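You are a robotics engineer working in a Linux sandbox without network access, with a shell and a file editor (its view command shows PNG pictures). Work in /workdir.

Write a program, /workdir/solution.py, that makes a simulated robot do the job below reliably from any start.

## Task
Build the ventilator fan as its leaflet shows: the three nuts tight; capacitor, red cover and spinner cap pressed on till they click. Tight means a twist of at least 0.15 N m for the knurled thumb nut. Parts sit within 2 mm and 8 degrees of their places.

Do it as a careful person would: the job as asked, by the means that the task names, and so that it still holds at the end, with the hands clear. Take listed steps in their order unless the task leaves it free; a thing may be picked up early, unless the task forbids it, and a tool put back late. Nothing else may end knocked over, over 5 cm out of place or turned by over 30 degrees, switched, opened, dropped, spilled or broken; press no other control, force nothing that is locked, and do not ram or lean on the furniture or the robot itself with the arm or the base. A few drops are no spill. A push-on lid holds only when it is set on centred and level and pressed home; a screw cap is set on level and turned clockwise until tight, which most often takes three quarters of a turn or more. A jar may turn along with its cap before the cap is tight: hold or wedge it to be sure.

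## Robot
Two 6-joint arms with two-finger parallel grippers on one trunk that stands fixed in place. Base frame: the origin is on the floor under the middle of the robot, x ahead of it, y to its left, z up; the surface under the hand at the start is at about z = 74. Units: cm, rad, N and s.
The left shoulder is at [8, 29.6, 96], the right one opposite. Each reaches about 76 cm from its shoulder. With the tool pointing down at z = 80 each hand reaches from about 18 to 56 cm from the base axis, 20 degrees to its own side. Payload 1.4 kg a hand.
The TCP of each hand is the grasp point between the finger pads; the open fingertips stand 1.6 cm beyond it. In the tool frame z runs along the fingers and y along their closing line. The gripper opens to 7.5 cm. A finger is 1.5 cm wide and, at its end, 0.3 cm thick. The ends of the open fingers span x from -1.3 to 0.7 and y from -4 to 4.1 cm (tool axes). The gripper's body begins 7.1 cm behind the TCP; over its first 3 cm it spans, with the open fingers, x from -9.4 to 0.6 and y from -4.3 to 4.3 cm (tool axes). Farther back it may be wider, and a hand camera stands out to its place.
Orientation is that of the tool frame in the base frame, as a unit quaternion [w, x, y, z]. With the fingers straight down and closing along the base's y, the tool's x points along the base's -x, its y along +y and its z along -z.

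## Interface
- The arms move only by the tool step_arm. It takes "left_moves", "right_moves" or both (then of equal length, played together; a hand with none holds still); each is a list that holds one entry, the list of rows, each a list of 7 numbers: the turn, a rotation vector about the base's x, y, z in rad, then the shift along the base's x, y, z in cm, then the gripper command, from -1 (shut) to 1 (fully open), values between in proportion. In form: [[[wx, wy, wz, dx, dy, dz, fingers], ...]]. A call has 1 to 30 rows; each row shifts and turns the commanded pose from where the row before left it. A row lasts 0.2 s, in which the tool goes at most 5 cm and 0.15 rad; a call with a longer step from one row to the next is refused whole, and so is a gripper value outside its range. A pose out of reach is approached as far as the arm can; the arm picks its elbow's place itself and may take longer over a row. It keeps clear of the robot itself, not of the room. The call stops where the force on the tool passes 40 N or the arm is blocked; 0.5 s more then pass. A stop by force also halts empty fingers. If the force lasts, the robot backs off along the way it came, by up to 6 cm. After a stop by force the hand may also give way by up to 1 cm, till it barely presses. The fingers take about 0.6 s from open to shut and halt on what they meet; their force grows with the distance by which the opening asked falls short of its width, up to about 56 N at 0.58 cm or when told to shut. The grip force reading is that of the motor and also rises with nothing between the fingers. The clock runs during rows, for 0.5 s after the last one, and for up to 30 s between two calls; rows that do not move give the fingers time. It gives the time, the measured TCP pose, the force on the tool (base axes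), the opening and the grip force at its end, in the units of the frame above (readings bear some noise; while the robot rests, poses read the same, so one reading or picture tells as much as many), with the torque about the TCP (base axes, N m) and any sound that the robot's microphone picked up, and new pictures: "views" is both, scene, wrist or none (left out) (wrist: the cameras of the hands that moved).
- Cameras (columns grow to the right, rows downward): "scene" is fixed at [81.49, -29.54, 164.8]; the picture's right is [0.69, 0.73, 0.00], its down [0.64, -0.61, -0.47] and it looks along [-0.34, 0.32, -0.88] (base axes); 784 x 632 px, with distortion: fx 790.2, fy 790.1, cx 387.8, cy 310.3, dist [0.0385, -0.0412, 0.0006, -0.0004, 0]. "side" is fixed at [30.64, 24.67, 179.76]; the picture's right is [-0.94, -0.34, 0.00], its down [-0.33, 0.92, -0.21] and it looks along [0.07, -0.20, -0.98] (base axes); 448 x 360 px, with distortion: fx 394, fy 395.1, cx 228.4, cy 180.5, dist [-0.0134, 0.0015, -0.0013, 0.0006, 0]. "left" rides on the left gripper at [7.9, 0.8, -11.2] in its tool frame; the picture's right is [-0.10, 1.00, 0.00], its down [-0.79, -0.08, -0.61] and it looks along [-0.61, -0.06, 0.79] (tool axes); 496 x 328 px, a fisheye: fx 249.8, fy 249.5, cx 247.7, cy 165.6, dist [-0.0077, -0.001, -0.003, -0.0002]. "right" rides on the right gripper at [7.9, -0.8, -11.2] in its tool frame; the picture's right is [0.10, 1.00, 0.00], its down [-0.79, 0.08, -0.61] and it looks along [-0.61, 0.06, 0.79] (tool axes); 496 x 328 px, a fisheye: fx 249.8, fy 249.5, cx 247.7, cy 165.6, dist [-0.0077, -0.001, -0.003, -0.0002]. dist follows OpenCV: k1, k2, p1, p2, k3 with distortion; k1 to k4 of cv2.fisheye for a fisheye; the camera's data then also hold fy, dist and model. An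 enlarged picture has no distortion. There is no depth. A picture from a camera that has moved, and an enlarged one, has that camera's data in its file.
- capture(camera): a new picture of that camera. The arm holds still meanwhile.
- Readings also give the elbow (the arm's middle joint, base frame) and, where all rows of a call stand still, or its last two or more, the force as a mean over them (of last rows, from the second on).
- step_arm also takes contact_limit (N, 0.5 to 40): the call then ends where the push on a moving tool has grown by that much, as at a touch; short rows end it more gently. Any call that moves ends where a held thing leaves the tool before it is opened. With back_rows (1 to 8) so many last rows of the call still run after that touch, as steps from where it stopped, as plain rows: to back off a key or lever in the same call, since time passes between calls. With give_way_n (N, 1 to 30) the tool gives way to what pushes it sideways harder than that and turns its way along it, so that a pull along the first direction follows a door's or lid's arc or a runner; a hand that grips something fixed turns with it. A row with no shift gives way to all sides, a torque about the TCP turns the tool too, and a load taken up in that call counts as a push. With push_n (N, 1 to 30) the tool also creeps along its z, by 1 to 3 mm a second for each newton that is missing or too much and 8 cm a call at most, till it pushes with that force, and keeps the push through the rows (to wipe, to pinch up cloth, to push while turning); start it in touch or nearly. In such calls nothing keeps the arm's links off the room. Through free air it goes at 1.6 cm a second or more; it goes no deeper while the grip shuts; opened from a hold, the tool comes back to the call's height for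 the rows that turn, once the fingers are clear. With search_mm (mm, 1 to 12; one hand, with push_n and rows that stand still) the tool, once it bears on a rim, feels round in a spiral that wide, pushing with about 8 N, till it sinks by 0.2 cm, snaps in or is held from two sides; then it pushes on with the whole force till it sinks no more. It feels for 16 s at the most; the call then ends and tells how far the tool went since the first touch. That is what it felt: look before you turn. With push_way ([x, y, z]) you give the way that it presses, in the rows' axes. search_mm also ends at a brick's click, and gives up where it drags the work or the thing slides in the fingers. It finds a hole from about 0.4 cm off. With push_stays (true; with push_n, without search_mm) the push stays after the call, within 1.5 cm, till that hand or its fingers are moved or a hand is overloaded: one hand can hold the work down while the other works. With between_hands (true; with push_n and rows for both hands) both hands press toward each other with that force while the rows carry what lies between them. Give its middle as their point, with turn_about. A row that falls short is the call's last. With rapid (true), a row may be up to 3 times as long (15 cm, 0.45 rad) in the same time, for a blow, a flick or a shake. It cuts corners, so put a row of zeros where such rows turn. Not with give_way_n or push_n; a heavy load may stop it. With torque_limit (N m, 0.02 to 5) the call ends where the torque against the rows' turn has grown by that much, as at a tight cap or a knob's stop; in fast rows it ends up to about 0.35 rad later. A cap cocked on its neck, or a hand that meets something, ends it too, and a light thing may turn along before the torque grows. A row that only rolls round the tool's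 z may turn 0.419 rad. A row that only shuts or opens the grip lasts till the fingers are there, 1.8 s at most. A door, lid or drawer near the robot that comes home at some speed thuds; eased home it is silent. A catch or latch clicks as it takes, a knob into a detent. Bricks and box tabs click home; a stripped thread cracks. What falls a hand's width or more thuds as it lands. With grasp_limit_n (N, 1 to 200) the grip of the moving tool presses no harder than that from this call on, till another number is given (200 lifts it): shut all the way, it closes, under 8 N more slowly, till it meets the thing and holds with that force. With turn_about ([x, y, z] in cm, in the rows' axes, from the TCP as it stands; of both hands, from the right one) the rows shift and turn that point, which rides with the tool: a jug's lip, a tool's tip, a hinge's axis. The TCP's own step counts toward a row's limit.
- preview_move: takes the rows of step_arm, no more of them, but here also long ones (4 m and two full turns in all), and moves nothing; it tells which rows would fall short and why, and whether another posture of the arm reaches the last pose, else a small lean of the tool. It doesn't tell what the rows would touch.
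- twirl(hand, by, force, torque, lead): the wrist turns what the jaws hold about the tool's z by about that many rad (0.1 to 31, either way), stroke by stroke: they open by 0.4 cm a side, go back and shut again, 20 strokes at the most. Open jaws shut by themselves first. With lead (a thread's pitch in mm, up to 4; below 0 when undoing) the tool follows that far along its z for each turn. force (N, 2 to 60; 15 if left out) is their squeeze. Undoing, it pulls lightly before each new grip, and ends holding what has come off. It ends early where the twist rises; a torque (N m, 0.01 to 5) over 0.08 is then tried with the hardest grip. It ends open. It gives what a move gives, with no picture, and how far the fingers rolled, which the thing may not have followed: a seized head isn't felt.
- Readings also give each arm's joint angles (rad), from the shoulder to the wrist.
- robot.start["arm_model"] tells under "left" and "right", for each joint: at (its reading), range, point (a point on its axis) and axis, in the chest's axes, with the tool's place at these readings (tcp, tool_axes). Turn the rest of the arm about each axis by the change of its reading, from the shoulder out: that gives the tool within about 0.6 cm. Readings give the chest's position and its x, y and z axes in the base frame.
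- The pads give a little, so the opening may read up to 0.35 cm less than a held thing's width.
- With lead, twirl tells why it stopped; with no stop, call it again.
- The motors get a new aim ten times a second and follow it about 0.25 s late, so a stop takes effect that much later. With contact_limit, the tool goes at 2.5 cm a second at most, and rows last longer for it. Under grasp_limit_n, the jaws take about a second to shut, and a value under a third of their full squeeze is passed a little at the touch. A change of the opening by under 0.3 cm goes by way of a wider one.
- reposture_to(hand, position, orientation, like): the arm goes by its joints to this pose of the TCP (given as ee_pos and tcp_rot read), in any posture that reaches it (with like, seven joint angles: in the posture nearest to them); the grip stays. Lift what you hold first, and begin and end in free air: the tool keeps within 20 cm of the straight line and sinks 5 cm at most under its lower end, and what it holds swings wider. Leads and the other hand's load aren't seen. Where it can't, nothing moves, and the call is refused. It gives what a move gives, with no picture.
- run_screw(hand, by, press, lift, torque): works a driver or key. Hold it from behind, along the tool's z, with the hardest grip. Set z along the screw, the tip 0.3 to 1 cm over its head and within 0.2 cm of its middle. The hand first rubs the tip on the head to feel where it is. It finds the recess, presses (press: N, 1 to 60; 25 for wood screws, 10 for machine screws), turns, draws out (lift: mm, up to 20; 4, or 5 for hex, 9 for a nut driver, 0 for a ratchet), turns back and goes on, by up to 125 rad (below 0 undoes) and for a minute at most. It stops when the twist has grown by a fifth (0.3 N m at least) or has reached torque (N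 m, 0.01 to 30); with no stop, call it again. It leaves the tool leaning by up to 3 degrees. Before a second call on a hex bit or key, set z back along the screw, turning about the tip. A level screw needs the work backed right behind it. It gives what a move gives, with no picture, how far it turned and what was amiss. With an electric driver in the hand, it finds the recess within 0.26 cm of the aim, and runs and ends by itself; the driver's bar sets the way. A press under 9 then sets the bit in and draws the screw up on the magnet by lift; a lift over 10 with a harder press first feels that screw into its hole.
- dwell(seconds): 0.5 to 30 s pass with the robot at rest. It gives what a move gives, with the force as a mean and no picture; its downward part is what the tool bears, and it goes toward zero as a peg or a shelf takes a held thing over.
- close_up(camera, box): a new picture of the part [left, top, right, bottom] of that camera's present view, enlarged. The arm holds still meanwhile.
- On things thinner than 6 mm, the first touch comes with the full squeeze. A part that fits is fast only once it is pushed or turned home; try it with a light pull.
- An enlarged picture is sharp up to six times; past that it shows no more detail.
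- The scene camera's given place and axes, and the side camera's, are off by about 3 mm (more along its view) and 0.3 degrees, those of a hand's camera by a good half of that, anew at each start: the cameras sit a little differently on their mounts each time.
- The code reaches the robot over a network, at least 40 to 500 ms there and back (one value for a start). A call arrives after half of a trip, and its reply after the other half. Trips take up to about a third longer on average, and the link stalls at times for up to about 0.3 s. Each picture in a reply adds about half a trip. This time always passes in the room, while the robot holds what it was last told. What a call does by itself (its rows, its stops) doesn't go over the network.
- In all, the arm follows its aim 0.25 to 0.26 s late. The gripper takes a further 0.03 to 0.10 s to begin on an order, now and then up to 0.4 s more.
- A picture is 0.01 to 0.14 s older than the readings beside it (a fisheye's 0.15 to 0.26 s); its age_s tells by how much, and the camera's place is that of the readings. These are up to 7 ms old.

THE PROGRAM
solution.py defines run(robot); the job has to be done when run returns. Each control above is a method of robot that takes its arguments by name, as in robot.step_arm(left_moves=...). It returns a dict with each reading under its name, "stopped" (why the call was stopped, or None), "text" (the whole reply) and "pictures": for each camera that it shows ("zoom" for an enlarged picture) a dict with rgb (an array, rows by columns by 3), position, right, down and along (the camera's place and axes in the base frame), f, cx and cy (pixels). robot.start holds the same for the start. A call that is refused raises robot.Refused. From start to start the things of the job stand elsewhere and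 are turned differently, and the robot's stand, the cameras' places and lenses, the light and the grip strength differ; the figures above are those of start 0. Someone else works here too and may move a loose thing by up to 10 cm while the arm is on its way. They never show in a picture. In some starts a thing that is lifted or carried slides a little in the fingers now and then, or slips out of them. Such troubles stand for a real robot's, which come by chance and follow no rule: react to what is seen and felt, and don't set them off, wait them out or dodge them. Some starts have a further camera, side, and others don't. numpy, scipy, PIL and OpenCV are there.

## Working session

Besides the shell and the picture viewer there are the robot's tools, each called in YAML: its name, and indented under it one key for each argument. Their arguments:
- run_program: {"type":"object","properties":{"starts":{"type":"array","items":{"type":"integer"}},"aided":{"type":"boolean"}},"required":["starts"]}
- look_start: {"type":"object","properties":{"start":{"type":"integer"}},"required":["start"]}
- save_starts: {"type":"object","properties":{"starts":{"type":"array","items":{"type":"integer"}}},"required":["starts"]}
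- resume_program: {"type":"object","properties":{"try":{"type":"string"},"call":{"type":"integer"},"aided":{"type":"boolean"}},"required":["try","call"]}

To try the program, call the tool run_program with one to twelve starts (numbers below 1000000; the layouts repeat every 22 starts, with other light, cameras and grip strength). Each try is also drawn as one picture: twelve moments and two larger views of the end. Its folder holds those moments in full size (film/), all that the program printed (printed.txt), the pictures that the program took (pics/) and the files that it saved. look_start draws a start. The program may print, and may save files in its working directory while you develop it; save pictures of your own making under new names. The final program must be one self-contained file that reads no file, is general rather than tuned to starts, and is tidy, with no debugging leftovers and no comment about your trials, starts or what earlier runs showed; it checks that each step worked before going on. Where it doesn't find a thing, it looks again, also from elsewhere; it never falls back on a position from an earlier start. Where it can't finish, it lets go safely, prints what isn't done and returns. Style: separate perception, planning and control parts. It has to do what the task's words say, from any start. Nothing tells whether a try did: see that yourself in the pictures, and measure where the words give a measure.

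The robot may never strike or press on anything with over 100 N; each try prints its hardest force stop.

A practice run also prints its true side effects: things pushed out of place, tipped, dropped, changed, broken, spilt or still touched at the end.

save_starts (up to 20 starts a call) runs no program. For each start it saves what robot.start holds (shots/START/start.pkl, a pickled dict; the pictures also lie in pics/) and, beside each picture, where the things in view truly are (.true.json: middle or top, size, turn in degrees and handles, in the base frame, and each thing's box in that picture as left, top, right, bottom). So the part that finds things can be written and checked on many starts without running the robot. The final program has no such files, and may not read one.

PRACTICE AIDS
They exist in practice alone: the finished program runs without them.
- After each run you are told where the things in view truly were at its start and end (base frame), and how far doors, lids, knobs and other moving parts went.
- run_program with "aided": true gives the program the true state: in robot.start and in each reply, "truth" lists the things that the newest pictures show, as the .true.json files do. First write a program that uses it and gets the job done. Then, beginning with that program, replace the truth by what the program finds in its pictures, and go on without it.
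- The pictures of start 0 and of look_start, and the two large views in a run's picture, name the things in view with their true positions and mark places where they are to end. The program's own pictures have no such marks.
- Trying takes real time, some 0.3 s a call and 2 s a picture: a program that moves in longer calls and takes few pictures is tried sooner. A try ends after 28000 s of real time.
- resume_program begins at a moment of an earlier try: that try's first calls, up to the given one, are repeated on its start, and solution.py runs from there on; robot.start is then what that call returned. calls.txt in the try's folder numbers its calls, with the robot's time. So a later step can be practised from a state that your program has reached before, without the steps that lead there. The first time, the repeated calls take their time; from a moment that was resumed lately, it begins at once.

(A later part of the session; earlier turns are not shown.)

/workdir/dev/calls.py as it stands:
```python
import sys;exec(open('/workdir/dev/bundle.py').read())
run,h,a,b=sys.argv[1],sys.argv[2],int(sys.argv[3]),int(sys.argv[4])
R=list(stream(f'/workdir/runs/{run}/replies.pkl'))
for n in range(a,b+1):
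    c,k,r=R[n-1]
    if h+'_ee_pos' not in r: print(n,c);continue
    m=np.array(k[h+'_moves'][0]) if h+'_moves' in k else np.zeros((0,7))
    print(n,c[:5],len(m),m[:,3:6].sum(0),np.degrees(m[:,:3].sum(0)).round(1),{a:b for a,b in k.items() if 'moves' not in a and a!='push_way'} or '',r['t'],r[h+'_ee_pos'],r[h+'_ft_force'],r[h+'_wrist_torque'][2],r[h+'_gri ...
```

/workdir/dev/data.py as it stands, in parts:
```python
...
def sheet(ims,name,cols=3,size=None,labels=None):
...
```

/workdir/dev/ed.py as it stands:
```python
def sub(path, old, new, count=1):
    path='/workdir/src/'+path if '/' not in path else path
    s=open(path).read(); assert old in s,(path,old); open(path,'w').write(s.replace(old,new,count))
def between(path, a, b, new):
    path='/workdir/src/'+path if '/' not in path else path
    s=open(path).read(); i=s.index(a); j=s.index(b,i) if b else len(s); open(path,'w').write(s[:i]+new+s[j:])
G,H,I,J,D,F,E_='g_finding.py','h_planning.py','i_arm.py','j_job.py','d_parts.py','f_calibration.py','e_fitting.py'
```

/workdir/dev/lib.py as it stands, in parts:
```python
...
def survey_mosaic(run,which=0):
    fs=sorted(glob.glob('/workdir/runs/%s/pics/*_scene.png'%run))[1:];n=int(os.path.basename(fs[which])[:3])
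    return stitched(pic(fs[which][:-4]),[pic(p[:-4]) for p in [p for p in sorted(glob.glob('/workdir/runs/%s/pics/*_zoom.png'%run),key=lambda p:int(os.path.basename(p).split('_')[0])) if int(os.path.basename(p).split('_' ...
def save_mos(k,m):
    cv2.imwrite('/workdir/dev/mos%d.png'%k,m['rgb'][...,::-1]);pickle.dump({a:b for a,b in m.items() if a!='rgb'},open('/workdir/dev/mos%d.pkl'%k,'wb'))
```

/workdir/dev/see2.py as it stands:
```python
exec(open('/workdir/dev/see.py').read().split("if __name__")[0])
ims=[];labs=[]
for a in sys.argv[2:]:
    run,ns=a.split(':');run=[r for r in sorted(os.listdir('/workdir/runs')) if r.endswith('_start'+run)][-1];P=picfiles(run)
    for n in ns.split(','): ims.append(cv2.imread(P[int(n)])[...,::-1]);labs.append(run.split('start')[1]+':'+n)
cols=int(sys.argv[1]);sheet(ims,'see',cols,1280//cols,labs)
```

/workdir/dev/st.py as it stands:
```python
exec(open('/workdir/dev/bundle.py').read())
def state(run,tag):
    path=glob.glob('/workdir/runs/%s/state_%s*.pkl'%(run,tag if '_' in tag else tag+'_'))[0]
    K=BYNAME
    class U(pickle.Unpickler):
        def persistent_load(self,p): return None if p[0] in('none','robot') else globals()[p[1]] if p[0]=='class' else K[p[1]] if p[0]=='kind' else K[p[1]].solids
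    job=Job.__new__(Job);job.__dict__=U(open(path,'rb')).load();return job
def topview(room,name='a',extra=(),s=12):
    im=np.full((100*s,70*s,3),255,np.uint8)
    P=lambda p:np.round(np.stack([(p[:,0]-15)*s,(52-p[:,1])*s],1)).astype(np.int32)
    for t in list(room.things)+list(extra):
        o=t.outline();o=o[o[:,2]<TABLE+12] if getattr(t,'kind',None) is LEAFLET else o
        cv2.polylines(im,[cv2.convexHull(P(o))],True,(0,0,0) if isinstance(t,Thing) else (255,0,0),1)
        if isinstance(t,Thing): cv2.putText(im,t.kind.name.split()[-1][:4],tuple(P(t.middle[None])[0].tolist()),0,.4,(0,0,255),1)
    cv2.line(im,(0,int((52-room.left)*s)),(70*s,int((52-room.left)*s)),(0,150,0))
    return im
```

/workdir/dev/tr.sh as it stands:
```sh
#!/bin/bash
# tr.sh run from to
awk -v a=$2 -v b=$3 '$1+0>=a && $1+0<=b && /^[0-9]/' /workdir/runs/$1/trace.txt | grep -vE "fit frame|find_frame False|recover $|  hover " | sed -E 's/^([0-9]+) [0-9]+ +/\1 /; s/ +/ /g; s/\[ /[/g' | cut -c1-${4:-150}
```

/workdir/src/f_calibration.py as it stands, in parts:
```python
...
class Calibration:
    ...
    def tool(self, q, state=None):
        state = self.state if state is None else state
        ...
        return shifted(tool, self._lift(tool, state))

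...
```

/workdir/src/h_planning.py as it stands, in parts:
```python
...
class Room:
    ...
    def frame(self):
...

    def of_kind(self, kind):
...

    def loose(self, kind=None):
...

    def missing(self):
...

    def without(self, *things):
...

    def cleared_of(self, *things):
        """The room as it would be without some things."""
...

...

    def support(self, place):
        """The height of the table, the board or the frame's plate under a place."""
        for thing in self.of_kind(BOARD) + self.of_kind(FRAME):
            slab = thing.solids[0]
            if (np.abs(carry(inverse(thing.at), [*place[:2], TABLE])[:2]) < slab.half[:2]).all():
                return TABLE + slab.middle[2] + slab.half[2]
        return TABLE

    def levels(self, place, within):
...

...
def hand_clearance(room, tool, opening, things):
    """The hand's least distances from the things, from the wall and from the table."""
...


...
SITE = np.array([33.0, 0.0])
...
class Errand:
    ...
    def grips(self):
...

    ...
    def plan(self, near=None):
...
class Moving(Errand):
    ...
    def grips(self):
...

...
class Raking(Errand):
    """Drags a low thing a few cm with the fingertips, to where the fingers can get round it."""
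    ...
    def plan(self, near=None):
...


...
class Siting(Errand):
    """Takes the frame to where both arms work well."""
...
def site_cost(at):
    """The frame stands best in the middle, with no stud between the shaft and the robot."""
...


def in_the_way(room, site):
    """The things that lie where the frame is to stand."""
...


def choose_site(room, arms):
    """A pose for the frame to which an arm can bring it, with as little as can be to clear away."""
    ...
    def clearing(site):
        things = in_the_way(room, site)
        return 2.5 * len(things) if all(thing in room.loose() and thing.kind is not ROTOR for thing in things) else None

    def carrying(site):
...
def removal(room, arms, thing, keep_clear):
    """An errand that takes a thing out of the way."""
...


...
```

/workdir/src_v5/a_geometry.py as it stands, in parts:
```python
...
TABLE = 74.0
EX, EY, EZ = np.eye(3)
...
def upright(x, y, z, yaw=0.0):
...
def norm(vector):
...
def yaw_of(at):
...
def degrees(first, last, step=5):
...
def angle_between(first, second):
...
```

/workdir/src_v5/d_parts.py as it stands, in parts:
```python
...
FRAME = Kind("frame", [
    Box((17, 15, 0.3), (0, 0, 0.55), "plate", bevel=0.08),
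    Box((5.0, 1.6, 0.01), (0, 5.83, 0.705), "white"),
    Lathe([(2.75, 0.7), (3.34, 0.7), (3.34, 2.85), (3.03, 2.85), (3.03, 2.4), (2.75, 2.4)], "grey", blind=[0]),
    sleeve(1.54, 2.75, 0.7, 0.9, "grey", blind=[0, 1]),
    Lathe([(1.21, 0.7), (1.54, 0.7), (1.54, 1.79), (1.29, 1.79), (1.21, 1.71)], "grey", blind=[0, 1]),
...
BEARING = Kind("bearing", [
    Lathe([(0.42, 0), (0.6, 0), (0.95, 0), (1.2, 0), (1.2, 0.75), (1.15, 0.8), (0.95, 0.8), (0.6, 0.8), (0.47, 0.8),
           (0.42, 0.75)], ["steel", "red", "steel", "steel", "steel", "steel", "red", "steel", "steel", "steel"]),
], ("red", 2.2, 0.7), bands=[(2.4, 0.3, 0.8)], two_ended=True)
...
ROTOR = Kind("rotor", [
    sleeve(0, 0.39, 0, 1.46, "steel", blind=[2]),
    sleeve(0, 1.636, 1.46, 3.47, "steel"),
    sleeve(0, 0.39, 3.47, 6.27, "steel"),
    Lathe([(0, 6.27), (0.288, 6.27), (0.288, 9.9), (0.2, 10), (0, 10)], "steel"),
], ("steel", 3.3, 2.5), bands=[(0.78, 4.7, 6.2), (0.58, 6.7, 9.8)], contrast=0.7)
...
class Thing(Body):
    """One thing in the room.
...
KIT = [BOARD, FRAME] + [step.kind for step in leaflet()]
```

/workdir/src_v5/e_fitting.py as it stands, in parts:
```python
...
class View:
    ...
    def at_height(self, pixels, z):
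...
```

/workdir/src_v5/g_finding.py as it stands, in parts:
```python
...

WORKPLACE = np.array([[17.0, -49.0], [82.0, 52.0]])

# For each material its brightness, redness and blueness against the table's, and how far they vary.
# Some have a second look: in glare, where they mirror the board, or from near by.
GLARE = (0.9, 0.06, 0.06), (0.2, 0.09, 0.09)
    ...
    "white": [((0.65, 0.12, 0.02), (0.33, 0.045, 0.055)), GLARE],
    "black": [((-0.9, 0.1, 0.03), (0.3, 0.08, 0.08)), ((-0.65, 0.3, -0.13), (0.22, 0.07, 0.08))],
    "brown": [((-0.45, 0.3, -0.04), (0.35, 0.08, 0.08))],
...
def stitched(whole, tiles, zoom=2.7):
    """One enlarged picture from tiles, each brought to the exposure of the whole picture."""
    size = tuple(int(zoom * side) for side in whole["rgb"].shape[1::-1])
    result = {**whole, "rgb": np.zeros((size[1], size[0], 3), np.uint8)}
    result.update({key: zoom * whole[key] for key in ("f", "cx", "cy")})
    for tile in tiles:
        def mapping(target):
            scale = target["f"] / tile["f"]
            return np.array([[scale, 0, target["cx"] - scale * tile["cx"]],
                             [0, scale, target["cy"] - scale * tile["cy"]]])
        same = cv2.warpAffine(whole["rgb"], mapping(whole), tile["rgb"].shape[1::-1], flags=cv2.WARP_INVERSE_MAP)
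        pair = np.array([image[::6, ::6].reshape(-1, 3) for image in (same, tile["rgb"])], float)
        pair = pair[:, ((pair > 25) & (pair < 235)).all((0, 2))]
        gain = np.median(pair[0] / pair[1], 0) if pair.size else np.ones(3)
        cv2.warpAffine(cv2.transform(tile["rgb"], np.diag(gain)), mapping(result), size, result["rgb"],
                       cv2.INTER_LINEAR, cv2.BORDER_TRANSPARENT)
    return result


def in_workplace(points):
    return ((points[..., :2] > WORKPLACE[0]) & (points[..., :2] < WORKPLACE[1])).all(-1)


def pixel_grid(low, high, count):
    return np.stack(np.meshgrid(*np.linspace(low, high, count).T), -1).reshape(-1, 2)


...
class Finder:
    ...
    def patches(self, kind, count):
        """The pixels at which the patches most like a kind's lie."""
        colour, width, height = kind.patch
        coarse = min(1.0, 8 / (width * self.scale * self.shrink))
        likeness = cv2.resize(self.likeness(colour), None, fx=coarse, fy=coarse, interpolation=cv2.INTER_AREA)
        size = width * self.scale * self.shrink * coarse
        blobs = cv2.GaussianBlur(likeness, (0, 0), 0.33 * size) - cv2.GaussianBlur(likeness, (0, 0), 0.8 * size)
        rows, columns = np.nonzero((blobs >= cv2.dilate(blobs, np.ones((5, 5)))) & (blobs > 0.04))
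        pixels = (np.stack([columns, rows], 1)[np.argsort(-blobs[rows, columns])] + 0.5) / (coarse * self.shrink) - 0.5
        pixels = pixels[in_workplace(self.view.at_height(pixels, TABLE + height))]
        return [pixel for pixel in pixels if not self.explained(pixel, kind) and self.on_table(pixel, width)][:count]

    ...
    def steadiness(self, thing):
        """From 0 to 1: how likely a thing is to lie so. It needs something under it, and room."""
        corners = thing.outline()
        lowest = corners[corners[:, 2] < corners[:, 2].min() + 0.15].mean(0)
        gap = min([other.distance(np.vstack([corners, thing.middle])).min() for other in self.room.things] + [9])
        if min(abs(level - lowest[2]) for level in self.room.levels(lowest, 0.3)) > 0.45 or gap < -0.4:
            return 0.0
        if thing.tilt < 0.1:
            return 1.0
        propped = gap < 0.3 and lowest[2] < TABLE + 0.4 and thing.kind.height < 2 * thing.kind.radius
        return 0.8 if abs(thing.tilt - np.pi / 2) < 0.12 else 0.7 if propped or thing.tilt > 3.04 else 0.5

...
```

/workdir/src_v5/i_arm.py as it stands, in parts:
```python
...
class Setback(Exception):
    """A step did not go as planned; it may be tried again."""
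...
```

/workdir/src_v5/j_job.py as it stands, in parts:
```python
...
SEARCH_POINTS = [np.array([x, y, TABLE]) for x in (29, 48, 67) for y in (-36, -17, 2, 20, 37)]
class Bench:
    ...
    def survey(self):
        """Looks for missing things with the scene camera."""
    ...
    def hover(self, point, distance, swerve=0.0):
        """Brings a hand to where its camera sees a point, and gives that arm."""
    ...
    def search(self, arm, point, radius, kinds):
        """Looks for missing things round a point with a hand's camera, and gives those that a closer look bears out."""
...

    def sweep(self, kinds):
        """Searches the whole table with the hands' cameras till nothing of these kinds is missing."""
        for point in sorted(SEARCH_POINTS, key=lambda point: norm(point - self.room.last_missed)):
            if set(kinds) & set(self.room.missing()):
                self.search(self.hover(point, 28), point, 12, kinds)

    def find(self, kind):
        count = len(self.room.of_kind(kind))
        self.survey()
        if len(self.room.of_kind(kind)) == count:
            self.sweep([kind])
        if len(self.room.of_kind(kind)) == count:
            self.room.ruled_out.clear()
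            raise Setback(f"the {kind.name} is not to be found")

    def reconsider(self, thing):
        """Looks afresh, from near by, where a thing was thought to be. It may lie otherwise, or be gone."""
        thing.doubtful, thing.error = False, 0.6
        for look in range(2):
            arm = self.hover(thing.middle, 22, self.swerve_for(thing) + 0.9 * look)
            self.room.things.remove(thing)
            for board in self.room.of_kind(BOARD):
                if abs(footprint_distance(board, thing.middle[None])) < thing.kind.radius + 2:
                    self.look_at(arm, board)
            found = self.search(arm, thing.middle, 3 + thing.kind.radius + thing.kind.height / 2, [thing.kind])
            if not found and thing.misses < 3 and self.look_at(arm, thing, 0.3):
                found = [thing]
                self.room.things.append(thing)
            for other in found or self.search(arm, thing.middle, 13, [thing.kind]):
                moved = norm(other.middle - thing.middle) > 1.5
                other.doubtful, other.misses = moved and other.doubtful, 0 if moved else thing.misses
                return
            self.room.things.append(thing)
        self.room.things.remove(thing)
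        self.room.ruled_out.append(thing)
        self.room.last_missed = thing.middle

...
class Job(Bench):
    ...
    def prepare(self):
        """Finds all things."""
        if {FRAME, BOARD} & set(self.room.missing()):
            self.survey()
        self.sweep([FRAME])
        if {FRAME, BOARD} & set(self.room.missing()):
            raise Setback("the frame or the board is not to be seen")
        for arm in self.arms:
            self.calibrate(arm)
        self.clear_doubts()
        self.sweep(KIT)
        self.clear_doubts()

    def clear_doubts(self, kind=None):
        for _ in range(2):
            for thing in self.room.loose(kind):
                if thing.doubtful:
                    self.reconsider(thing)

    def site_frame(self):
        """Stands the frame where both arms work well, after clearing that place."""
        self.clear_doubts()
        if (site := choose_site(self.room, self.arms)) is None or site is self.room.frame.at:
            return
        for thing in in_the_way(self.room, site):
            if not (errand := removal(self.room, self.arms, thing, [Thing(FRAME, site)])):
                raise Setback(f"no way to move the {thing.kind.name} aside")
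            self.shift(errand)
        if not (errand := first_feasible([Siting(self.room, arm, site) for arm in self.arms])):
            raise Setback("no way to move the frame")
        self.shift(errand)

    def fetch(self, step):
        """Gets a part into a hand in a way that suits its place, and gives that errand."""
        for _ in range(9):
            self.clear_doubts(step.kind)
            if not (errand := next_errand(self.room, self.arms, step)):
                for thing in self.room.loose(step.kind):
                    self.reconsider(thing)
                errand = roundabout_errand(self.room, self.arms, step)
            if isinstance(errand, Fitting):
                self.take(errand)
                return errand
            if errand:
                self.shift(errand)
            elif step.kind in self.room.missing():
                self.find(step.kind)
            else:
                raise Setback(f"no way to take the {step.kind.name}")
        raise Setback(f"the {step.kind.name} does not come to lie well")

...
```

View /workdir/v/see.jpg

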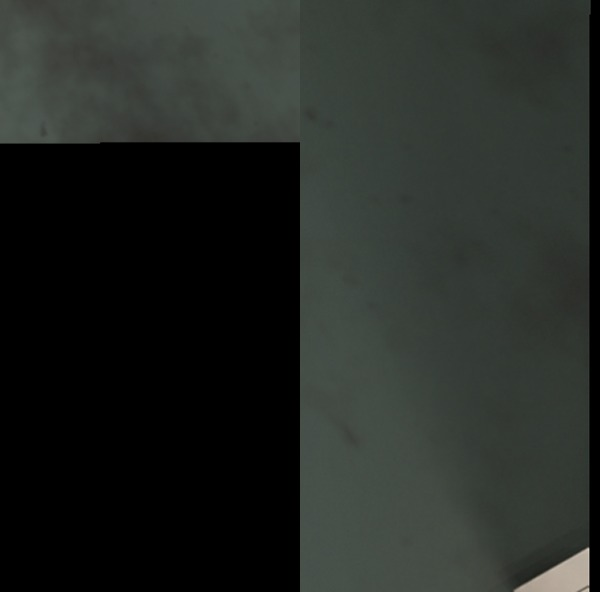

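```bash
cd /workdir && export OPENBLAS_NUM_THREADS=1; python - <<'E'
exec(open('dev/ed.py').read())
sub(G,'''    result = {**whole, "rgb": np.zeros((size[1], size[0], 3), np.uint8)}''','''    result = {**whole, "rgb": cv2.resize(whole["rgb"], size)}''')
sub(G,'''((-0.65, 0.3, -0.13), (0.22, 0.07, 0.08))],''','''((-0.65, 0.3, -0.13), (0.22, 0.07, 0.08)),
              ((-0.45, 0.06, 0.08), (0.13, 0.03, 0.03))],''')
sub(G,'''Some have a second look: in glare, where they mirror the board, or from near by.''','''Some have further looks: in glare, where they mirror the board or the wall, or from near by.''')
between(G,'def in_workplace(','def pixel_grid','')
sub(G,'''WORKPLACE = np.array([[17.0, -49.0], [82.0, 52.0]])

''','')
sub(G,'''pixels[in_workplace(self.view.at_height(pixels, TABLE + height))]''','''pixels[self.room.holds(self.view.at_height(pixels, TABLE + height), 1.5)]''')
sub(G,'''        if min(abs(level - lowest[2]) for level in self.room.levels(lowest, 0.3)) > 0.45 or gap < -0.4:
''','''        afloat = min(abs(level - lowest[2]) for level in self.room.levels(lowest, 0.3)) > 0.45
        if afloat or gap < -0.4 or not self.room.holds(thing.middle):
''')
sub(H,'''    def support(self, place):''','''    def holds(self, points, margin=0.0):
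        """Whether points lie over the part of the table where things may be."""
        low, high = np.array([[self.near + 2, -49], [82, self.left + 0.3]])
        return ((points[..., :2] > low - margin) & (points[..., :2] < high + margin)).all(-1)

    def support(self, place):''')
between(J,'    def clear_doubts(self, kind=None):','    def site_frame','')
between(J,'    def sweep(self, kinds):','    def reconsider','''    def sweep(self, kinds):
        """Searches the whole table with the hands' cameras till nothing of these kinds is missing."""
        for point in sorted(SEARCH_POINTS, key=lambda point: norm(point - self.room.last_missed)):
            self.clear_doubts(kinds)
            if not set(kinds) & set(self.room.missing()):
                return
            self.search(self.hover(point, 28), point, 12, kinds)
        self.clear_doubts(kinds)

    def find(self, kind):
        count = len(self.room.of_kind(kind))
        self.survey()
        self.clear_doubts([kind])
        if len(self.room.of_kind(kind)) == count:
            self.sweep([kind])
        if len(self.room.of_kind(kind)) == count:
            self.room.ruled_out.clear()
            raise Setback(f"the {kind.name} is not to be found")

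    def clear_doubts(self, kinds):
        for _ in range(2):
            for thing in self.room.loose():
                if thing.doubtful and thing.kind in kinds:
                    self.reconsider(thing)

''')
sub(J,'''        self.clear_doubts()
        self.sweep(KIT)
        self.clear_doubts()
''','''        self.sweep(KIT)
''')
sub(J,"self.clear_doubts()\n        if (site","self.clear_doubts(KIT)\n        if (site")
sub(J,"self.clear_doubts(step.kind)","self.clear_doubts([step.kind])")
E
grep -n "WORKPLACE\|in_workplace" src/* dev/*.py | head; cat > /tmp/t.py <<'E'
exec(open('/workdir/dev/st.py').read())
for k in (220,221,222,223,224,225,230,231,232,233,234,239):
    save_mos(k,survey_mosaic('016_start%d'%k))
a=state('016_start233','p');b=state('016_start234','p')
sheet([topview(a.room)[:,:,::-1],topview(b.room)[:,:,::-1]],'see',2,560)
room=a.room;frame=room.frame;print(np.degrees(yaw_of(frame.at)))
sites = [upright(*SITE + shift, TABLE, yaw) for shift in pixel_grid([-2, -8], [6, 8], 5) for yaw in yaw_of(frame.at) + degrees(-80, 80, 20)]
print(site_cost(frame.at))
for s in sorted(sites,key=site_cost):
    w=in_the_way(room,s)
    if all(t in room.loose() and t.kind is not ROTOR for t in w): print(s[:2,3],np.degrees(yaw_of(s)).round(),'%.1f'%site_cost(s),[t.kind.name for t in w],[Siting(room.cleared_of(*w),arm,s).plan().cost for arm in a.arms])
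E
python /tmp/t.py | head -20
```

```text
-89.13158510292465
29.098601366003926
```

View /workdir/v/see.jpg

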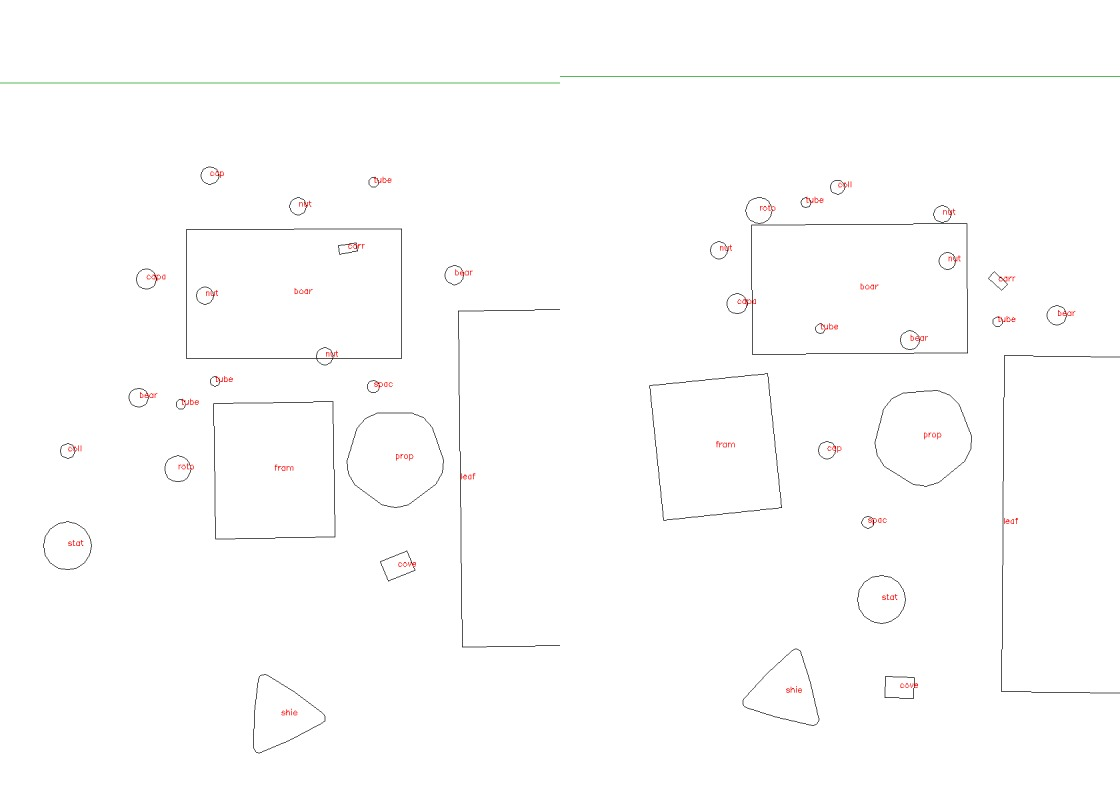

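```bash
cd /workdir && export OPENBLAS_NUM_THREADS=1; python - <<'E'
exec(open('dev/ed.py').read())
sub(H,'''        return 2.5 * len(things) if all(thing in room.loose() and thing.kind is not ROTOR for thing in things) else None
''','''        cost = sum(7 if thing.kind is ROTOR else 2.5 for thing in things)
        return cost if all(thing in room.loose() for thing in things) else None
''')
E
ls runs/016_start234/*.pkl | tr '\n' ' '; grep -n "SETBACK\|!!" runs/016_start234/trace.txt | cut -c1-170 | head -20; cat > /tmp/t.py <<'E'
exec(open('/workdir/dev/st.py').read())
import collections
a=state('016_start233','p');s=choose_site(a.room,a.arms);print(s[:2,3],[(t.kind.name,removal(a.room,a.arms,t,[Thing(FRAME,s)]) is not None) for t in in_the_way(a.room,s)])
job=state('016_start234',os.path.basename(sorted(glob.glob('runs/016_start234/state_r_*'))[-3])[6:-4]);room=job.room;th=room.loose(BEARING)[0];arm=job.arms[0];print(th.middle,th.misses,[(t.kind.name,t.middle) for t in room.things if norm(t.middle-th.middle)<30])
e=Raking(room,arm,th,job.arms);cnt=collections.Counter()
for g in e.grips():
    for name,st in (('reach',partial(reach_cost,arm,None,0)),('runup',e.run_up_cost),('stroke',e.stroke_cost),('look',partial(lookout_cost,room,arm,th))):
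        if st(g) is None:
            cnt[name]+=1
            if name!='reach' and cnt[name]<40: print(name,'tilt %d'%np.degrees(angle_between(g.tool[:3,2],-EZ)),g.tool[:3,1],g.stroke,np.round(hand_clearance(room,g.tool,0,room.without(th)),2))
            break
    else: cnt['ok']+=1
print(cnt)
E
python /tmp/t.py | cut -c1-400
```

```text
runs/016_start234/fits.pkl runs/016_start234/replies.pkl runs/016_start234/state_f_69.pkl runs/016_start234/state_p_49.pkl runs/016_start234/state_r_139.pkl runs/016_start234/state_r_149.pkl runs/016_start234/state_r_181.pkl runs/016_start234/state_r_443.pkl runs/016_start234/state_r_447.pkl runs/016_start234/state_r_451.pkl runs/016_start234/state_r_455.pkl runs/016_start234/state_r_459.pkl runs/016_start234/state_r_463.pkl runs/016_start234/state_r_467.pkl runs/016_start234/state_r_471.pkl runs/016_start234/state_r_475.pkl runs/016_start234/state_r_479.pkl runs/016_start234/state_s0_95.pkl runs/016_start234/state_s1_132.pkl runs/016_start234/state_s2_228.pkl runs/016_start234/state_s3_253.pkl runs/016_start234/state_s4_277.pkl runs/016_start234/state_s5_318.pkl runs/016_start234/state_s6_357.pkl runs/016_start234/state_s7_384.pkl runs/016_start234/state_s8_410.pkl runs/016_start234/state_s9_439.pkl 61:89 164      !! step_arm None heard: snap
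103:139 244   SETBACK the fingers do not get to the red cover
110:149 262   SETBACK the fingers missed the red cover
128:170 300   !! step_arm None the right forearm leant on something, up to 8 N
130:172 302   !! step_arm None the right forearm leant on something, up to 8 N
131:173 304   !! step_arm None the right forearm leant on something, up to 21 N
132:174 306   !! step_arm None the right forearm leant on something, up to 28 N
133:175 308   !! step_arm None the right forearm leant on something, up to 28 N
134:176 309   !! step_arm None the right forearm leant on something, up to 16 N
136:180 315   !! step_arm stopped in row 3 (right hand): the force on the tool passed its limit at 40 N (the readings are from after the stop); the commanded pose is now 
137:181 317   !! step_arm None the right forearm leant on something, up to 8 N
138:181 317   SETBACK the fingers do not get to the red cover
140:182 320  !! step_arm None the right forearm leant on something, up to 5 N
144:184 324   !! step_arm None the right forearm leant on something, up to 7 N
146:186 327   !! step_arm None the right forearm leant on something, up to 7 N
175:224 389       !! step_arm None heard: snap
364:443 742  SETBACK no way to take the bearing
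372:447 751  SETBACK no way to take the bearing
380:451 760  SETBACK no way to take the bearing
388:455 768  SETBACK no way to take the bearing
[37. -8.] [('rotor', True)]
[77.25 12.49 74.39] 0 [('board', array([52.36, 15.83, 75.31])), ('leaflet', array([ 70.33, -13.41,  86.86])), ('propeller', array([60.34, -2.57, 75.11])), ('nut', array([63.38, 19.42, 75.9 ])), ('nut', array([62.73, 25.28, 74.71])), ('bearing', array([77.25, 12.49, 74.39]))]
stroke tilt 58 [-0.53  0.   -0.85] [-4.5 -0.  -0. ] [ 2.   20.32  0.15]
stroke tilt 58 [-0.53  0.   -0.85] [-4.23 -1.54 -0.  ] [ 2.   19.09  0.15]
stroke tilt 58 [-0.53  0.   -0.85] [-4.23  1.54 -0.  ] [ 2.   21.66  0.15]
stroke tilt 58 [-0.52 -0.09 -0.85] [-4.43 -0.78 -0.  ] [ 1.69 20.61  0.15]
stroke tilt 58 [-0.52 -0.09 -0.85] [-3.9  -2.25 -0.  ] [ 1.91 19.43  0.15]
stroke tilt 58 [-0.52 -0.09 -0.85] [-4.43  0.79 -0.  ] [ 1.43 21.91  0.15]
stroke tilt 58 [-0.52  0.09 -0.85] [-4.43 -0.79 -0.  ] [ 2.   17.05  0.15]
stroke tilt 58 [-0.52  0.09 -0.85] [-3.9   2.25 -0.  ] [ 2.   19.62  0.15]
stroke tilt 58 [ 0.41 -0.34  0.85] [-3.45  2.89 -0.  ] [ 0.19 16.07  0.15]
stroke tilt 58 [ 0.41 -0.34  0.85] [-2.25  3.9  -0.  ] [-0.24 16.87  0.15]
stroke tilt 58 [ 0.46 -0.26  0.85] [-3.9   2.25 -0.  ] [-0.4  16.35  0.15]
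stroke tilt 58 [ 0.46 -0.26  0.85] [-4.43  0.78 -0.  ] [-0.28 15.22  0.15]
stroke tilt 58 [ 0.46 -0.26  0.85] [-2.89  3.45 -0.  ] [-0.54 17.31  0.15]
stroke tilt 58 [ 0.5  -0.18  0.85] [-4.23  1.54 -0.  ] [-0.67 17.04  0.15]
stroke tilt 58 [ 0.5  -0.18  0.85] [-4.5 -0.  -0. ] [-0.72 15.81  0.15]
stroke tilt 58 [ 0.5  -0.18  0.85] [-3.44  2.9  -0.  ] [-0.48 18.13  0.15]
runup tilt 62 [-0.47  0.   -0.88] [-4.5 -0.  -0. ] [ 1.73 20.32  0.13]
runup tilt 62 [-0.47  0.   -0.88] [-4.23 -1.54 -0.  ] [ 1.62 19.7   0.13]
runup tilt 62 [-0.47  0.   -0.88] [-4.23  1.54 -0.  ] [ 1.62 20.94  0.13]
runup tilt 62 [-0.46 -0.08 -0.88] [-4.43 -0.78 -0.  ] [ 0.25 21.02  0.13]
runup tilt 62 [-0.46 -0.08 -0.88] [-3.9  -2.25 -0.  ] [ 0.09 20.44  0.13]
runup tilt 62 [-0.46 -0.08 -0.88] [-4.43  0.79 -0.  ] [ 0.24 21.64  0.13]
runup tilt 62 [-0.44 -0.16 -0.88] [-3.44 -2.9  -0.  ] [-0.35 21.44  0.13]
runup tilt 62 [-0.46  0.08 -0.88] [-4.43  0.78 -0.  ] [ 1.77 17.86  0.13]
runup tilt 62 [-0.46  0.08 -0.88] [-4.43 -0.79 -0.  ] [ 1.77 17.24  0.13]
runup tilt 62 [-0.46  0.08 -0.88] [-3.9   2.25 -0.  ] [ 1.56 18.45  0.13]
runup tilt 62 [-0.41  0.5  -0.76] [-4.5 -0.  -0. ] [ 0.69 18.92  0.15]
stroke tilt 62 [-0.41  0.5  -0.76] [-4.23 -1.54 -0.  ] [ 0.49 17.79  0.15]
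stroke tilt 62 [-0.41  0.5  -0.76] [-4.23  1.54 -0.  ] [ 1.09 20.36  0.15]
runup tilt 62 [-0.49  0.42 -0.76] [-4.43 -0.78 -0.  ] [ 0.97 19.93  0.15]
stroke tilt 62 [-0.49  0.42 -0.76] [-3.9  -2.25 -0.  ] [ 1.68 18.59  0.15]
stroke tilt 62 [0.63 0.12 0.76] [-2.25  3.9  -0.  ] [-0.1  16.6   0.15]
runup tilt 62 [0.6  0.23 0.76] [-3.9   2.25 -0.  ] [ 0.57 15.65  0.15]
runup tilt 62 [0.6  0.23 0.76] [-4.43  0.78 -0.  ] [ 0.88 15.06  0.15]
stroke tilt 62 [0.6  0.23 0.76] [-2.89  3.45 -0.  ] [-0.27 17.28  0.15]
stroke tilt 62 [0.55 0.33 0.76] [-3.44  2.9  -0.  ] [-0.12 18.34  0.15]
runup tilt 62 [ 0.3  -0.36  0.88] [-1.54  4.23 -0.  ] [-0.68 14.86  0.13]
runup tilt 62 [ 0.36 -0.3   0.88] [-3.45  2.89 -0.  ] [-0.69 14.67  0.13]
runup tilt 62 [ 0.36 -0.3   0.88] [-4.23  1.54 -0.  ] [-0.66 14.13  0.13]
runup tilt 62 [ 0.36 -0.3   0.88] [-2.25  3.9  -0.  ] [-0.67 15.07  0.13]
runup tilt 62 [ 0.41 -0.23  0.88] [-3.9   2.25 -0.  ] [-0.59 15.26  0.13]
runup tilt 62 [ 0.41 -0.23  0.88] [-4.43  0.78 -0.  ] [-0.53 14.67  0.13]
runup tilt 62 [ 0.41 -0.23  0.88] [-2.89  3.45 -0.  ] [-0.71 15.74  0.13]
runup tilt 62 [ 0.44 -0.16  0.88] [-4.23  1.54 -0.  ] [-0.1  16.3   0.13]
runup tilt 62 [ 0.44 -0.16  0.88] [-4.5 -0.  -0. ] [-0.15 15.68  0.13]
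runup tilt 62 [ 0.44 -0.16  0.88] [-3.44  2.9  -0.  ] [-0.16 16.84  0.13]
runup tilt 66 [-0.41  0.   -0.91] [-4.5 -0.  -0. ] [ 0.92 20.32 -0.52]
runup tilt 66 [-0.41  0.   -0.91] [-4.23 -1.54 -0.  ] [ 0.88 19.7  -0.52]
runup tilt 66 [-0.41  0.   -0.91] [-4.23  1.54 -0.  ] [ 0.88 20.94 -0.52]
runup tilt 66 [-0.4  -0.07 -0.91] [-4.43 -0.78 -0.  ] [ 0.18 21.12 -0.52]
runup tilt 66 [-0.4  -0.07 -0.91] [-3.9  -2.25 -0.  ] [-0.02 20.53 -0.52]
runup tilt 66 [-0.4  -0.07 -0.91] [-4.43  0.79 -0.  ] [ 0.18 21.74 -0.52]
runup tilt 66 [-0.38 -0.14 -0.91] [-4.23 -1.54 -0.  ] [-0.49 22.12 -0.52]
runup tilt 66 [-0.38 -0.14 -0.91] [-3.44 -2.9  -0.  ] [-0.71 21.58 -0.52]
runup tilt 66 [-0.38 -0.14 -0.91] [-4.5  0.  -0. ] [-0.49 22.73 -0.52]
runup tilt 66 [-0.38  0.14 -0.91] [-3.44  2.9  -0.  ] [ 1.5  15.02 -0.52]
runup tilt 66 [-0.4   0.07 -0.91] [-4.43  0.78 -0.  ] [ 1.33 17.76 -0.52]
runup tilt 66 [-0.4   0.07 -0.91] [-4.43 -0.79 -0.  ] [ 1.28 17.14 -0.52]
runup tilt 66 [-0.4   0.07 -0.91] [-3.9   2.25 -0.  ] [ 1.29 18.35 -0.52]
runup tilt 66 [-0.35  0.5  -0.79] [-4.5 -0.  -0. ] [ 0.2  18.92 -0.17]
stroke tilt 66 [-0.35  0.5  -0.79] [-4.23 -1.54 -0.  ] [-0.27 17.69 -0.17]
runup tilt 66 [-0.35  0.5  -0.79] [-4.23  1.54 -0.  ] [ 0.47 19.54 -0.17]
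stroke tilt 66 [-0.43  0.43 -0.79] [-3.9  -2.25 -0.  ] [ 0.97 18.5  -0.17]
stroke tilt 66 [-0.5   0.35 -0.79] [-3.44 -2.9  -0.  ] [ 0.45 19.65 -0.17]
stroke tilt 66 [-0.26  0.55 -0.79] [-4.43 -0.79 -0.  ] [-0.8  16.44 -0.17]
stroke tilt 66 [-0.2   0.87 -0.46] [-4.23 -1.54 -0.  ] [-0.56 19.92 -2.72]
stroke tilt 66 [-0.05  0.89 -0.46] [-4.43 -0.79 -0.  ] [-0.35 19.08 -2.72]
stroke tilt 66 [-0.05  0.89 -0.46] [-3.9   2.25 -0.  ] [-0.82 21.75 -2.72]
stroke tilt 66 [0.61 0.65 0.46] [-2.89  3.45 -0.  ] [-0.04 18.67 -2.72]
stroke tilt 66 [0.49 0.74 0.46] [-3.44  2.9  -0.  ] [-0.42 20.25 -2.72]
stroke tilt 66 [0.61 0.05 0.79] [-1.54  4.23 -0.  ] [ 0.62 16.43 -0.17]
stroke tilt 66 [0.59 0.16 0.79] [-2.25  3.9  -0.  ] [-0.22 16.71 -0.17]
stroke tilt 66 [0.56 0.26 0.79] [-2.89  3.45 -0.  ] [-0.4  17.39 -0.17]
stroke tilt 66 [0.5  0.35 0.79] [-3.44  2.9  -0.  ] [-0.35 18.45 -0.17]
stroke tilt 70 [-0.3   0.5  -0.81] [-4.23 -1.54 -0.  ] [-0.54 17.69 -1.11]
stroke tilt 70 [-0.38  0.44 -0.81] [-3.9  -2.25 -0.  ] [ 0.94 18.55 -1.11]
stroke tilt 70 [-0.45  0.37 -0.81] [-3.44 -2.9  -0.  ] [ 0.16 19.76 -1.11]
stroke tilt 70 [-0.2   0.54 -0.81] [-4.43 -0.79 -0.  ] [-0.9  16.3  -1.11]
Counter({'reach': 4358, 'runup': 126, 'stroke': 52})
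```

```bash
cd /workdir && dev/tr.sh 016_start234 132 194 125 | grep -v "leant" | head -60; python dev/calls.py 016_start234 right 133 187 | grep -v close_up | cut -c1-150 | sed -n '1,8p;20,42p'; grep -ih "leant\|lean" runs/01[56]*/trace.txt | wc -l; grep -il "leant" runs/*/trace.txt
```

```text
132 fit fuse carrier s0.60 sh0.67 d [-0.01 -0.02 0.01] [-0.1 0.7 -0.5] chi0
132 misfit -> 0.01 0.01
132 secure -> True
132 DONE fuse carrier cpu 23
132 fit step:red cover
132 take Fitting R cover[57.4 -33.9 73.9] cost 1.1 tilt0 w3.9 o5.5
135 fit red cover s0.36 sh1.00 d [-0.43 0.05 -0.08] [0.1 0.1 -0.7] chi1
138 close_in 3 [0.63 -0.1 0.4 ] 2.6
139 SETBACK the fingers do not get to the red cover
140 fit step:red cover
140 take Fitting R cover[57.1 -33.8 73.8] cost 1.9 tilt0 w3.9 o5.5
142 fit red cover s0.31 sh1.00 d [-0.03 0.83 0.03] [-0. -0.1 0.5] chi2
146 close_in 4 [0.06 0.08 -0.03] 0.5
149 SETBACK the fingers missed the red cover
150 fit step:red cover
150 reconsider cover[57. -33.1 73.9]
153 fit red cover s0.65 sh1.00 d [-0.07 0.03 0.08] [-0. -0.6 -0.2] chi1
153 search R [56.98 -33.09 75.33] 6.70 [red cover] -> [cover[55.3 -33.7 75.8] T89]
153 take Moving R cover[55.3 -33.7 75.8] T89 cost 3.4 tilt14 w2.6 o4.2
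155 fit red cover s0.61 sh1.00 d [0.07 0.01 0.05] [0.4 -0. 0. ] chi0
159 close_in 4 [0.07 0.06 0.12] 0.1
161 held w2.84 [-0.12 0.07 -0.07 -0. -0. 0. ]
161 put_down R [36.24 -42.55 75.81]
163 fit red cover s0.62 sh0.87 d [-0. 0.05 0.11] [-2. -1. 0.1] chi3
165 close_in 2 [0.06 0.05 -0.06] 0.2
166 let_go R
169 fit red cover s0.53 sh1.00 d [-0.11 -0.01 0.08] [-0. -0.1 -0.5] chi0
169 take Errand R cover[36.2 -42.6 75.8] T89 cost 1.6 tilt34 w2.9 o4.5
171 fit red cover s0.65 sh1.00 d [-0.27 0.37 0.15] [0.9 1.2 0. ] chi4
179 close_in 7 [-0.75 0.6 0.2 ] 12.3
180 !! step_arm stopped in row 3 (right hand): the force on the tool passed its limit at 40 N (the readings are from after th
181 SETBACK the fingers do not get to the red cover
183 fit step:red cover
183 take Errand R cover[36. -42.4 75.9] T90 cost 2.7 tilt35 w2.9 o4.5
185 fit red cover s0.65 sh1.00 d [0.42 1.02 0.03] [-0.3 0.1 -12.1] chi5
190 close_in 4 [0.03 0.01 -0.09] 0.3
193 fit red cover s0.57 sh0.94 d [-0.01 -0.04 -0.14] [-0.1 -0. 0.1] chi1
193 held w2.81 [0.23 0.05 -0.03 -0. 0. 0. ]
193 put_down R [36.5 -44. 73.85]
133 step_ 0 [0. 0. 0.] [0. 0. 0.]  233.0 [20.07, -34.2, 104.68] [-0.1, 0.5, 0.4] 0.02 7.51 
134 step_ 18 [ 37.23  -0.44 -25.28] [ -0.7  13.4 104.5]  237.4 [57.31, -34.84, 80.24] [5.8, -0.8, 0.6] -0.01 5.53 
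136 step_ 5 [-0.42  0.23 -3.41] [ 0.4  0.5 -0.1]  239.8 [58.35, -34.82, 77.44] [-6.9, -0.4, 1.9] -0.02 5.49 
137 step_ 3 [-1.06  0.15 -0.57] [ 0.5  2.6 -0.2]  241.2 [56.43, -34.62, 76.14] [1.0, -0.3, 0.6] 0.0 5.52 
138 step_ 3 [ 0.3   0.02 -0.24] [-0.  0.  0.]  242.6 [56.19, -34.49, 75.5] [2.6, 0.1, 0.8] 0.02 5.52 
139 step_ 6 [ 0.77 -0.14  4.44] [-0.1 -2.5 -0.3]  244.5 [56.78, -34.48, 79.55] [8.1, -0.5, 0.5] 0.03 5.52 
140 step_ 13 [-4.15  0.45 10.43] [-0.   0.1  0. ]  247.9 [52.66, -34.13, 89.6] [0.7, -0.2, -0.6] 0.03 5.52 
141 step_ 7 [  4.18  -0.48 -10.3 ] [-0.2 -0.9  0.1]  250.2 [56.71, -34.37, 80.08] [-7.5, 0.9, -0.3] 0.01 5.52 
157 step_ 3 [ 0.24  0.03 -0.35] [ 0.  -0.1  0.2]  277.6 [56.26, -34.57, 76.63] [-13.1, 2.0, 1.2] -0.1 4.19 
158 step_ 3 [ 0.05  0.04 -0.35] [-0.  0.  0.]  278.9 [56.42, -34.5, 76.49] [-1.1, -0.9, 0.5] -0.02 4.19 
159 step_ 3 [-0.04 -0.02 -0.2 ] [ 0.  0. -0.]  280.3 [56.26, -34.5, 76.19] [-8.3, 0.7, 0.5] 0.02 4.19 
160 step_ 2 [0. 0. 0.] [0. 0. 0.]  282.2 [56.27, -34.53, 76.05] [1.4, -0.3, 0.6] -0.04 2.84 
161 step_ 4 [-0.   -0.05  2.01] [-0.1  0.2 -0. ]  283.8 [55.94, -34.47, 77.21] [0.5, 0.1, -0.8] 0.01 2.84 
162 step_ 15 [-20.    -8.82   1.01] [ -4.    4.  -75.2]  288.0 [36.41, -43.22, 79.21] [0.3, 1.0, 1.7] 0.04 2.84 
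164 step_ 4 [-0.41 -0.09 -2.22] [ 2.3  1.1 -0.7]  290.1 [35.69, -43.37, 76.79] [0.8, 0.6, 1.9] -0.03 2.84 
165 step_ 3 [ 0.16  0.09 -0.33] [ 0.6 -0.2  0.1]  291.5 [35.82, -43.32, 76.48] [-2.9, 1.2, 1.7] -0.04 2.84 
166 step_ 3 [-0.02  0.01 -0.7 ] [ 0.  0. -0.]  292.9 [35.91, -43.39, 76.24] [-0.7, 0.7, 3.4] -0.05 2.84 
167 step_ 2 [0. 0. 0.] [0. 0. 0.]  294.3 [35.95, -43.37, 75.92] [0.3, 1.5, 1.7] -0.02 4.41 
168 step_ 7 [-0.05  1.01  5.27] [-0.   0.1 -0.1]  296.5 [35.65, -42.31, 80.69] [0.2, 0.1, -1.0] 0.03 4.41 
170 step_ 12 [ 1.57 -4.84  0.21] [46.3  6.3 -5. ]  300.4 [37.02, -46.86, 82.43] [-4.8, 4.9, 2.9] 0.02 4.41 
172 step_ 2 [-0.16  0.28  0.04] [0.9 1.  0. ]  302.1 [36.98, -46.74, 82.86] [-0.3, 0.7, 3.0] 0.03 4.41 
173 step_ 7 [-0.33  2.06 -4.65] [-0.3 -0.6  0.1]  304.3 [37.65, -46.84, 80.37] [-4.2, 0.8, 11.6] 0.03 4.41 
174 step_ 5 [-0.83  2.   -2.39] [2.6 2.6 1. ]  306.1 [37.68, -46.28, 79.56] [-11.3, 4.7, 15.5] 0.0 4.41 
175 step_ 4 [-0.86  1.48 -1.61] [0.  0.1 0. ]  307.7 [37.5, -45.2, 76.79] [-8.2, -0.4, 18.9] 0.2 4.4 
176 step_ 3 [-0.8   0.83  0.16] [0. 0. 0.]  309.1 [37.27, -44.93, 76.8] [2.9, -16.4, 21.1] 0.49 4.41 
177 step_ 3 [-0.63  0.64  0.21] [0. 0. 0.]  310.5 [37.17, -44.81, 76.84] [3.7, -16.2, 22.8] 0.52 4.4 
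178 step_ 3 [-0.57  0.56  0.17] [0. 0. 0.]  311.9 [37.11, -44.74, 76.84] [4.6, -16.3, 22.2] 0.54 4.4 
179 step_ 3 [-0.55  0.53  0.16] [0. 0. 0.]  313.3 [37.06, -44.63, 76.86] [4.0, -17.5, 23.5] 0.54 4.4 
180 step_ 6 [-0.03 -2.42  4.62] [7.8 9.1 1.6]  314.7 [36.92, -44.73, 76.94] [1.8, -2.0, -0.4] -0.02 4.45 stopped in row 3 (right hand): the force on t
181 step_ 6 [ 0.12 -2.36  4.53] [4.9 6.4 1.6]  316.7 [36.17, -45.58, 82.43] [-4.0, 5.8, 2.1] -0.05 4.45 
182 step_ 15 [-9.    5.28  8.8 ] [ 0.2 -0.1 -0.1]  320.5 [27.92, -41.49, 89.97] [1.0, -2.1, -0.5] -0.03 4.45 
15
runs/015_start156/trace.txt
runs/016_start234/trace.txt
```

```bash
cd /workdir && python dev/see2.py 4 234:134,143,158,163,169,183,185; cat src/c_robot.py
```

```text
# ======================================================================================
# Models: the arms and their grippers
# ======================================================================================

SIDES = {"left": 1.0, "right": -1.0}
LOWEST = np.array([-2.583, -1.535, 0.3, -1.535, 0.035, -2.059])
HIGHEST = np.array([3.019, 2.059, 3.054, 1.535, 3.106, 2.059])
UPPER_ARM, FOREARM, WRIST, HAND = 26.4, np.array([24.5, 0, 6.0]), 7.4, np.array([4.4, 0, 16.63])
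DOWN = np.diag([-1.0, 1, -1])
FINGERTIP, WIDEST = 1.6, 7.5


def tool_turn(heading, tilt=0.0):
    """Fingers that close level and lean from straight down toward a heading."""
    return rot([0, 0, heading]) @ rot([0, -tilt, 0]) @ DOWN


class Linkage:
    """The six joints of one arm."""

    def __init__(self, side, chest):
        self.sign = SIDES[side]
        self.base = np.array(chest) + [6, 30 * self.sign, 0]

    def chain(self, q):
        """The tool's pose, and a point on each joint's axis."""
        swivel = rot([0, 0, -self.sign * q[0]])
        shoulder = self.base + 2 * swivel[:, 0]
        elbow = shoulder + swivel @ [UPPER_ARM * np.sin(q[1]), 0, UPPER_ARM * np.cos(q[1])]
        wrist = elbow + swivel @ rot([0, q[1] + q[2] - np.pi / 2, 0]) @ FOREARM
        turn = swivel @ rot([0, q[1] + q[2] + q[3] - np.pi, 0])
        knuckle = wrist - WRIST * turn[:, 2]
        turn = turn @ rot([self.sign * (q[4] - np.pi / 2), 0, 0]) @ rot([0, 0, self.sign * q[5]]) @ DOWN
        return pose(turn, knuckle + turn @ HAND), np.array([self.base, shoulder, elbow, wrist, knuckle])

    def tool(self, q):
        return self.chain(q)[0]

    def joints(self, tool):
        """The joint angles for a pose of the tool, whatever their limits; None if it is too far."""
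        x, y, z = tool[:3, 3] - tool[:3, :3] @ HAND - self.base
        swivel = np.arctan2(y, x)
        turn = rot([0, 0, -swivel]) @ tool[:3, :3] @ DOWN
        pitch, roll = np.arctan2(turn[0, 2], turn[2, 2]), np.arctan2(turn[1, 0], turn[1, 1])
        lean = -np.arcsin(np.clip(turn[1, 2], -1, 1))
        out, up, lower = np.hypot(x, y) - 2 + WRIST * np.sin(pitch), z + WRIST * np.cos(pitch), norm(FOREARM)
        cosine = (out ** 2 + up ** 2 - UPPER_ARM ** 2 - lower ** 2) / (2 * UPPER_ARM * lower)
        if abs(cosine) > 1:
            return None
        bend = np.arccos(cosine)
        shoulder = np.arctan2(out, up) - np.arctan2(lower * np.sin(bend), UPPER_ARM + lower * cosine)
        elbow = bend + np.arctan2(FOREARM[2], FOREARM[0])
        return np.array([-self.sign * swivel, shoulder, elbow, pitch - shoulder - elbow + np.pi,
                         np.pi / 2 + self.sign * lean, self.sign * roll])

    def loads(self, q):
        """Roughly the torques of the arm's own weight on its three level joints, in N m."""
        tool, points = self.chain(q)
        out = unit(points[1] - points[0])
        masses = np.array([points[2], points[3], (points[4] + tool[:3, 3]) / 2]) @ out
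        return np.array([0.1 * (masses[k:] - points[k + 1] @ out).sum() for k in range(3)])


def limit_margin(q):
    return min((q - LOWEST).min(), (HIGHEST - q).min())


FINGER_SECTIONS = [(FINGERTIP, -0.55, 0.22), (-1.1, -3.2, 0.65), (-3.9, -6.0, 2.1), (-5.0, -9.4, 2.8),
                   (-6.6, -9.4, 2.8)]
PALM = [Box((10.2, 9.2, 2.4), (-4.5, 0, -7.8), weight=0), Box((7, 6, 14), (-5, 0, -16), weight=0)]
CAMERA_MOUNT = [Box((10, 2, 1.2), (3.5, 0, -12.2), weight=0),
                Hull([(x, y, z) for x, z in ((8.9, -10.4), (6.9, -12), (10.4, -12.4), (8.4, -13.9)) for y in (-2, 2)])]


@functools.cache
def finger_solids(tenths):
    """Both fingers at an opening in mm; each section gives z, the least x and the thickness."""
    return [Hull([(x, side * (tenths / 20 + y), z) for z, least, thickness in pair
                  for x in (least, 0.6) for y in (0, thickness)])
            for pair in itertools.pairwise(FINGER_SECTIONS) for side in (-1, 1)]


def gripper_body(tool, opening):
    return Body(finger_solids(round(10 * opening)) + PALM, tool)

Traceback (most recent call last):
  File "/workdir/dev/see2.py", line 5, in <module>
    for n in ns.split(','): ims.append(cv2.imread(P[int(n)])[...,::-1]);labs.append(run.split('start')[1]+':'+n)
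                                                  ~^^^^^^^^
KeyError: 134
```

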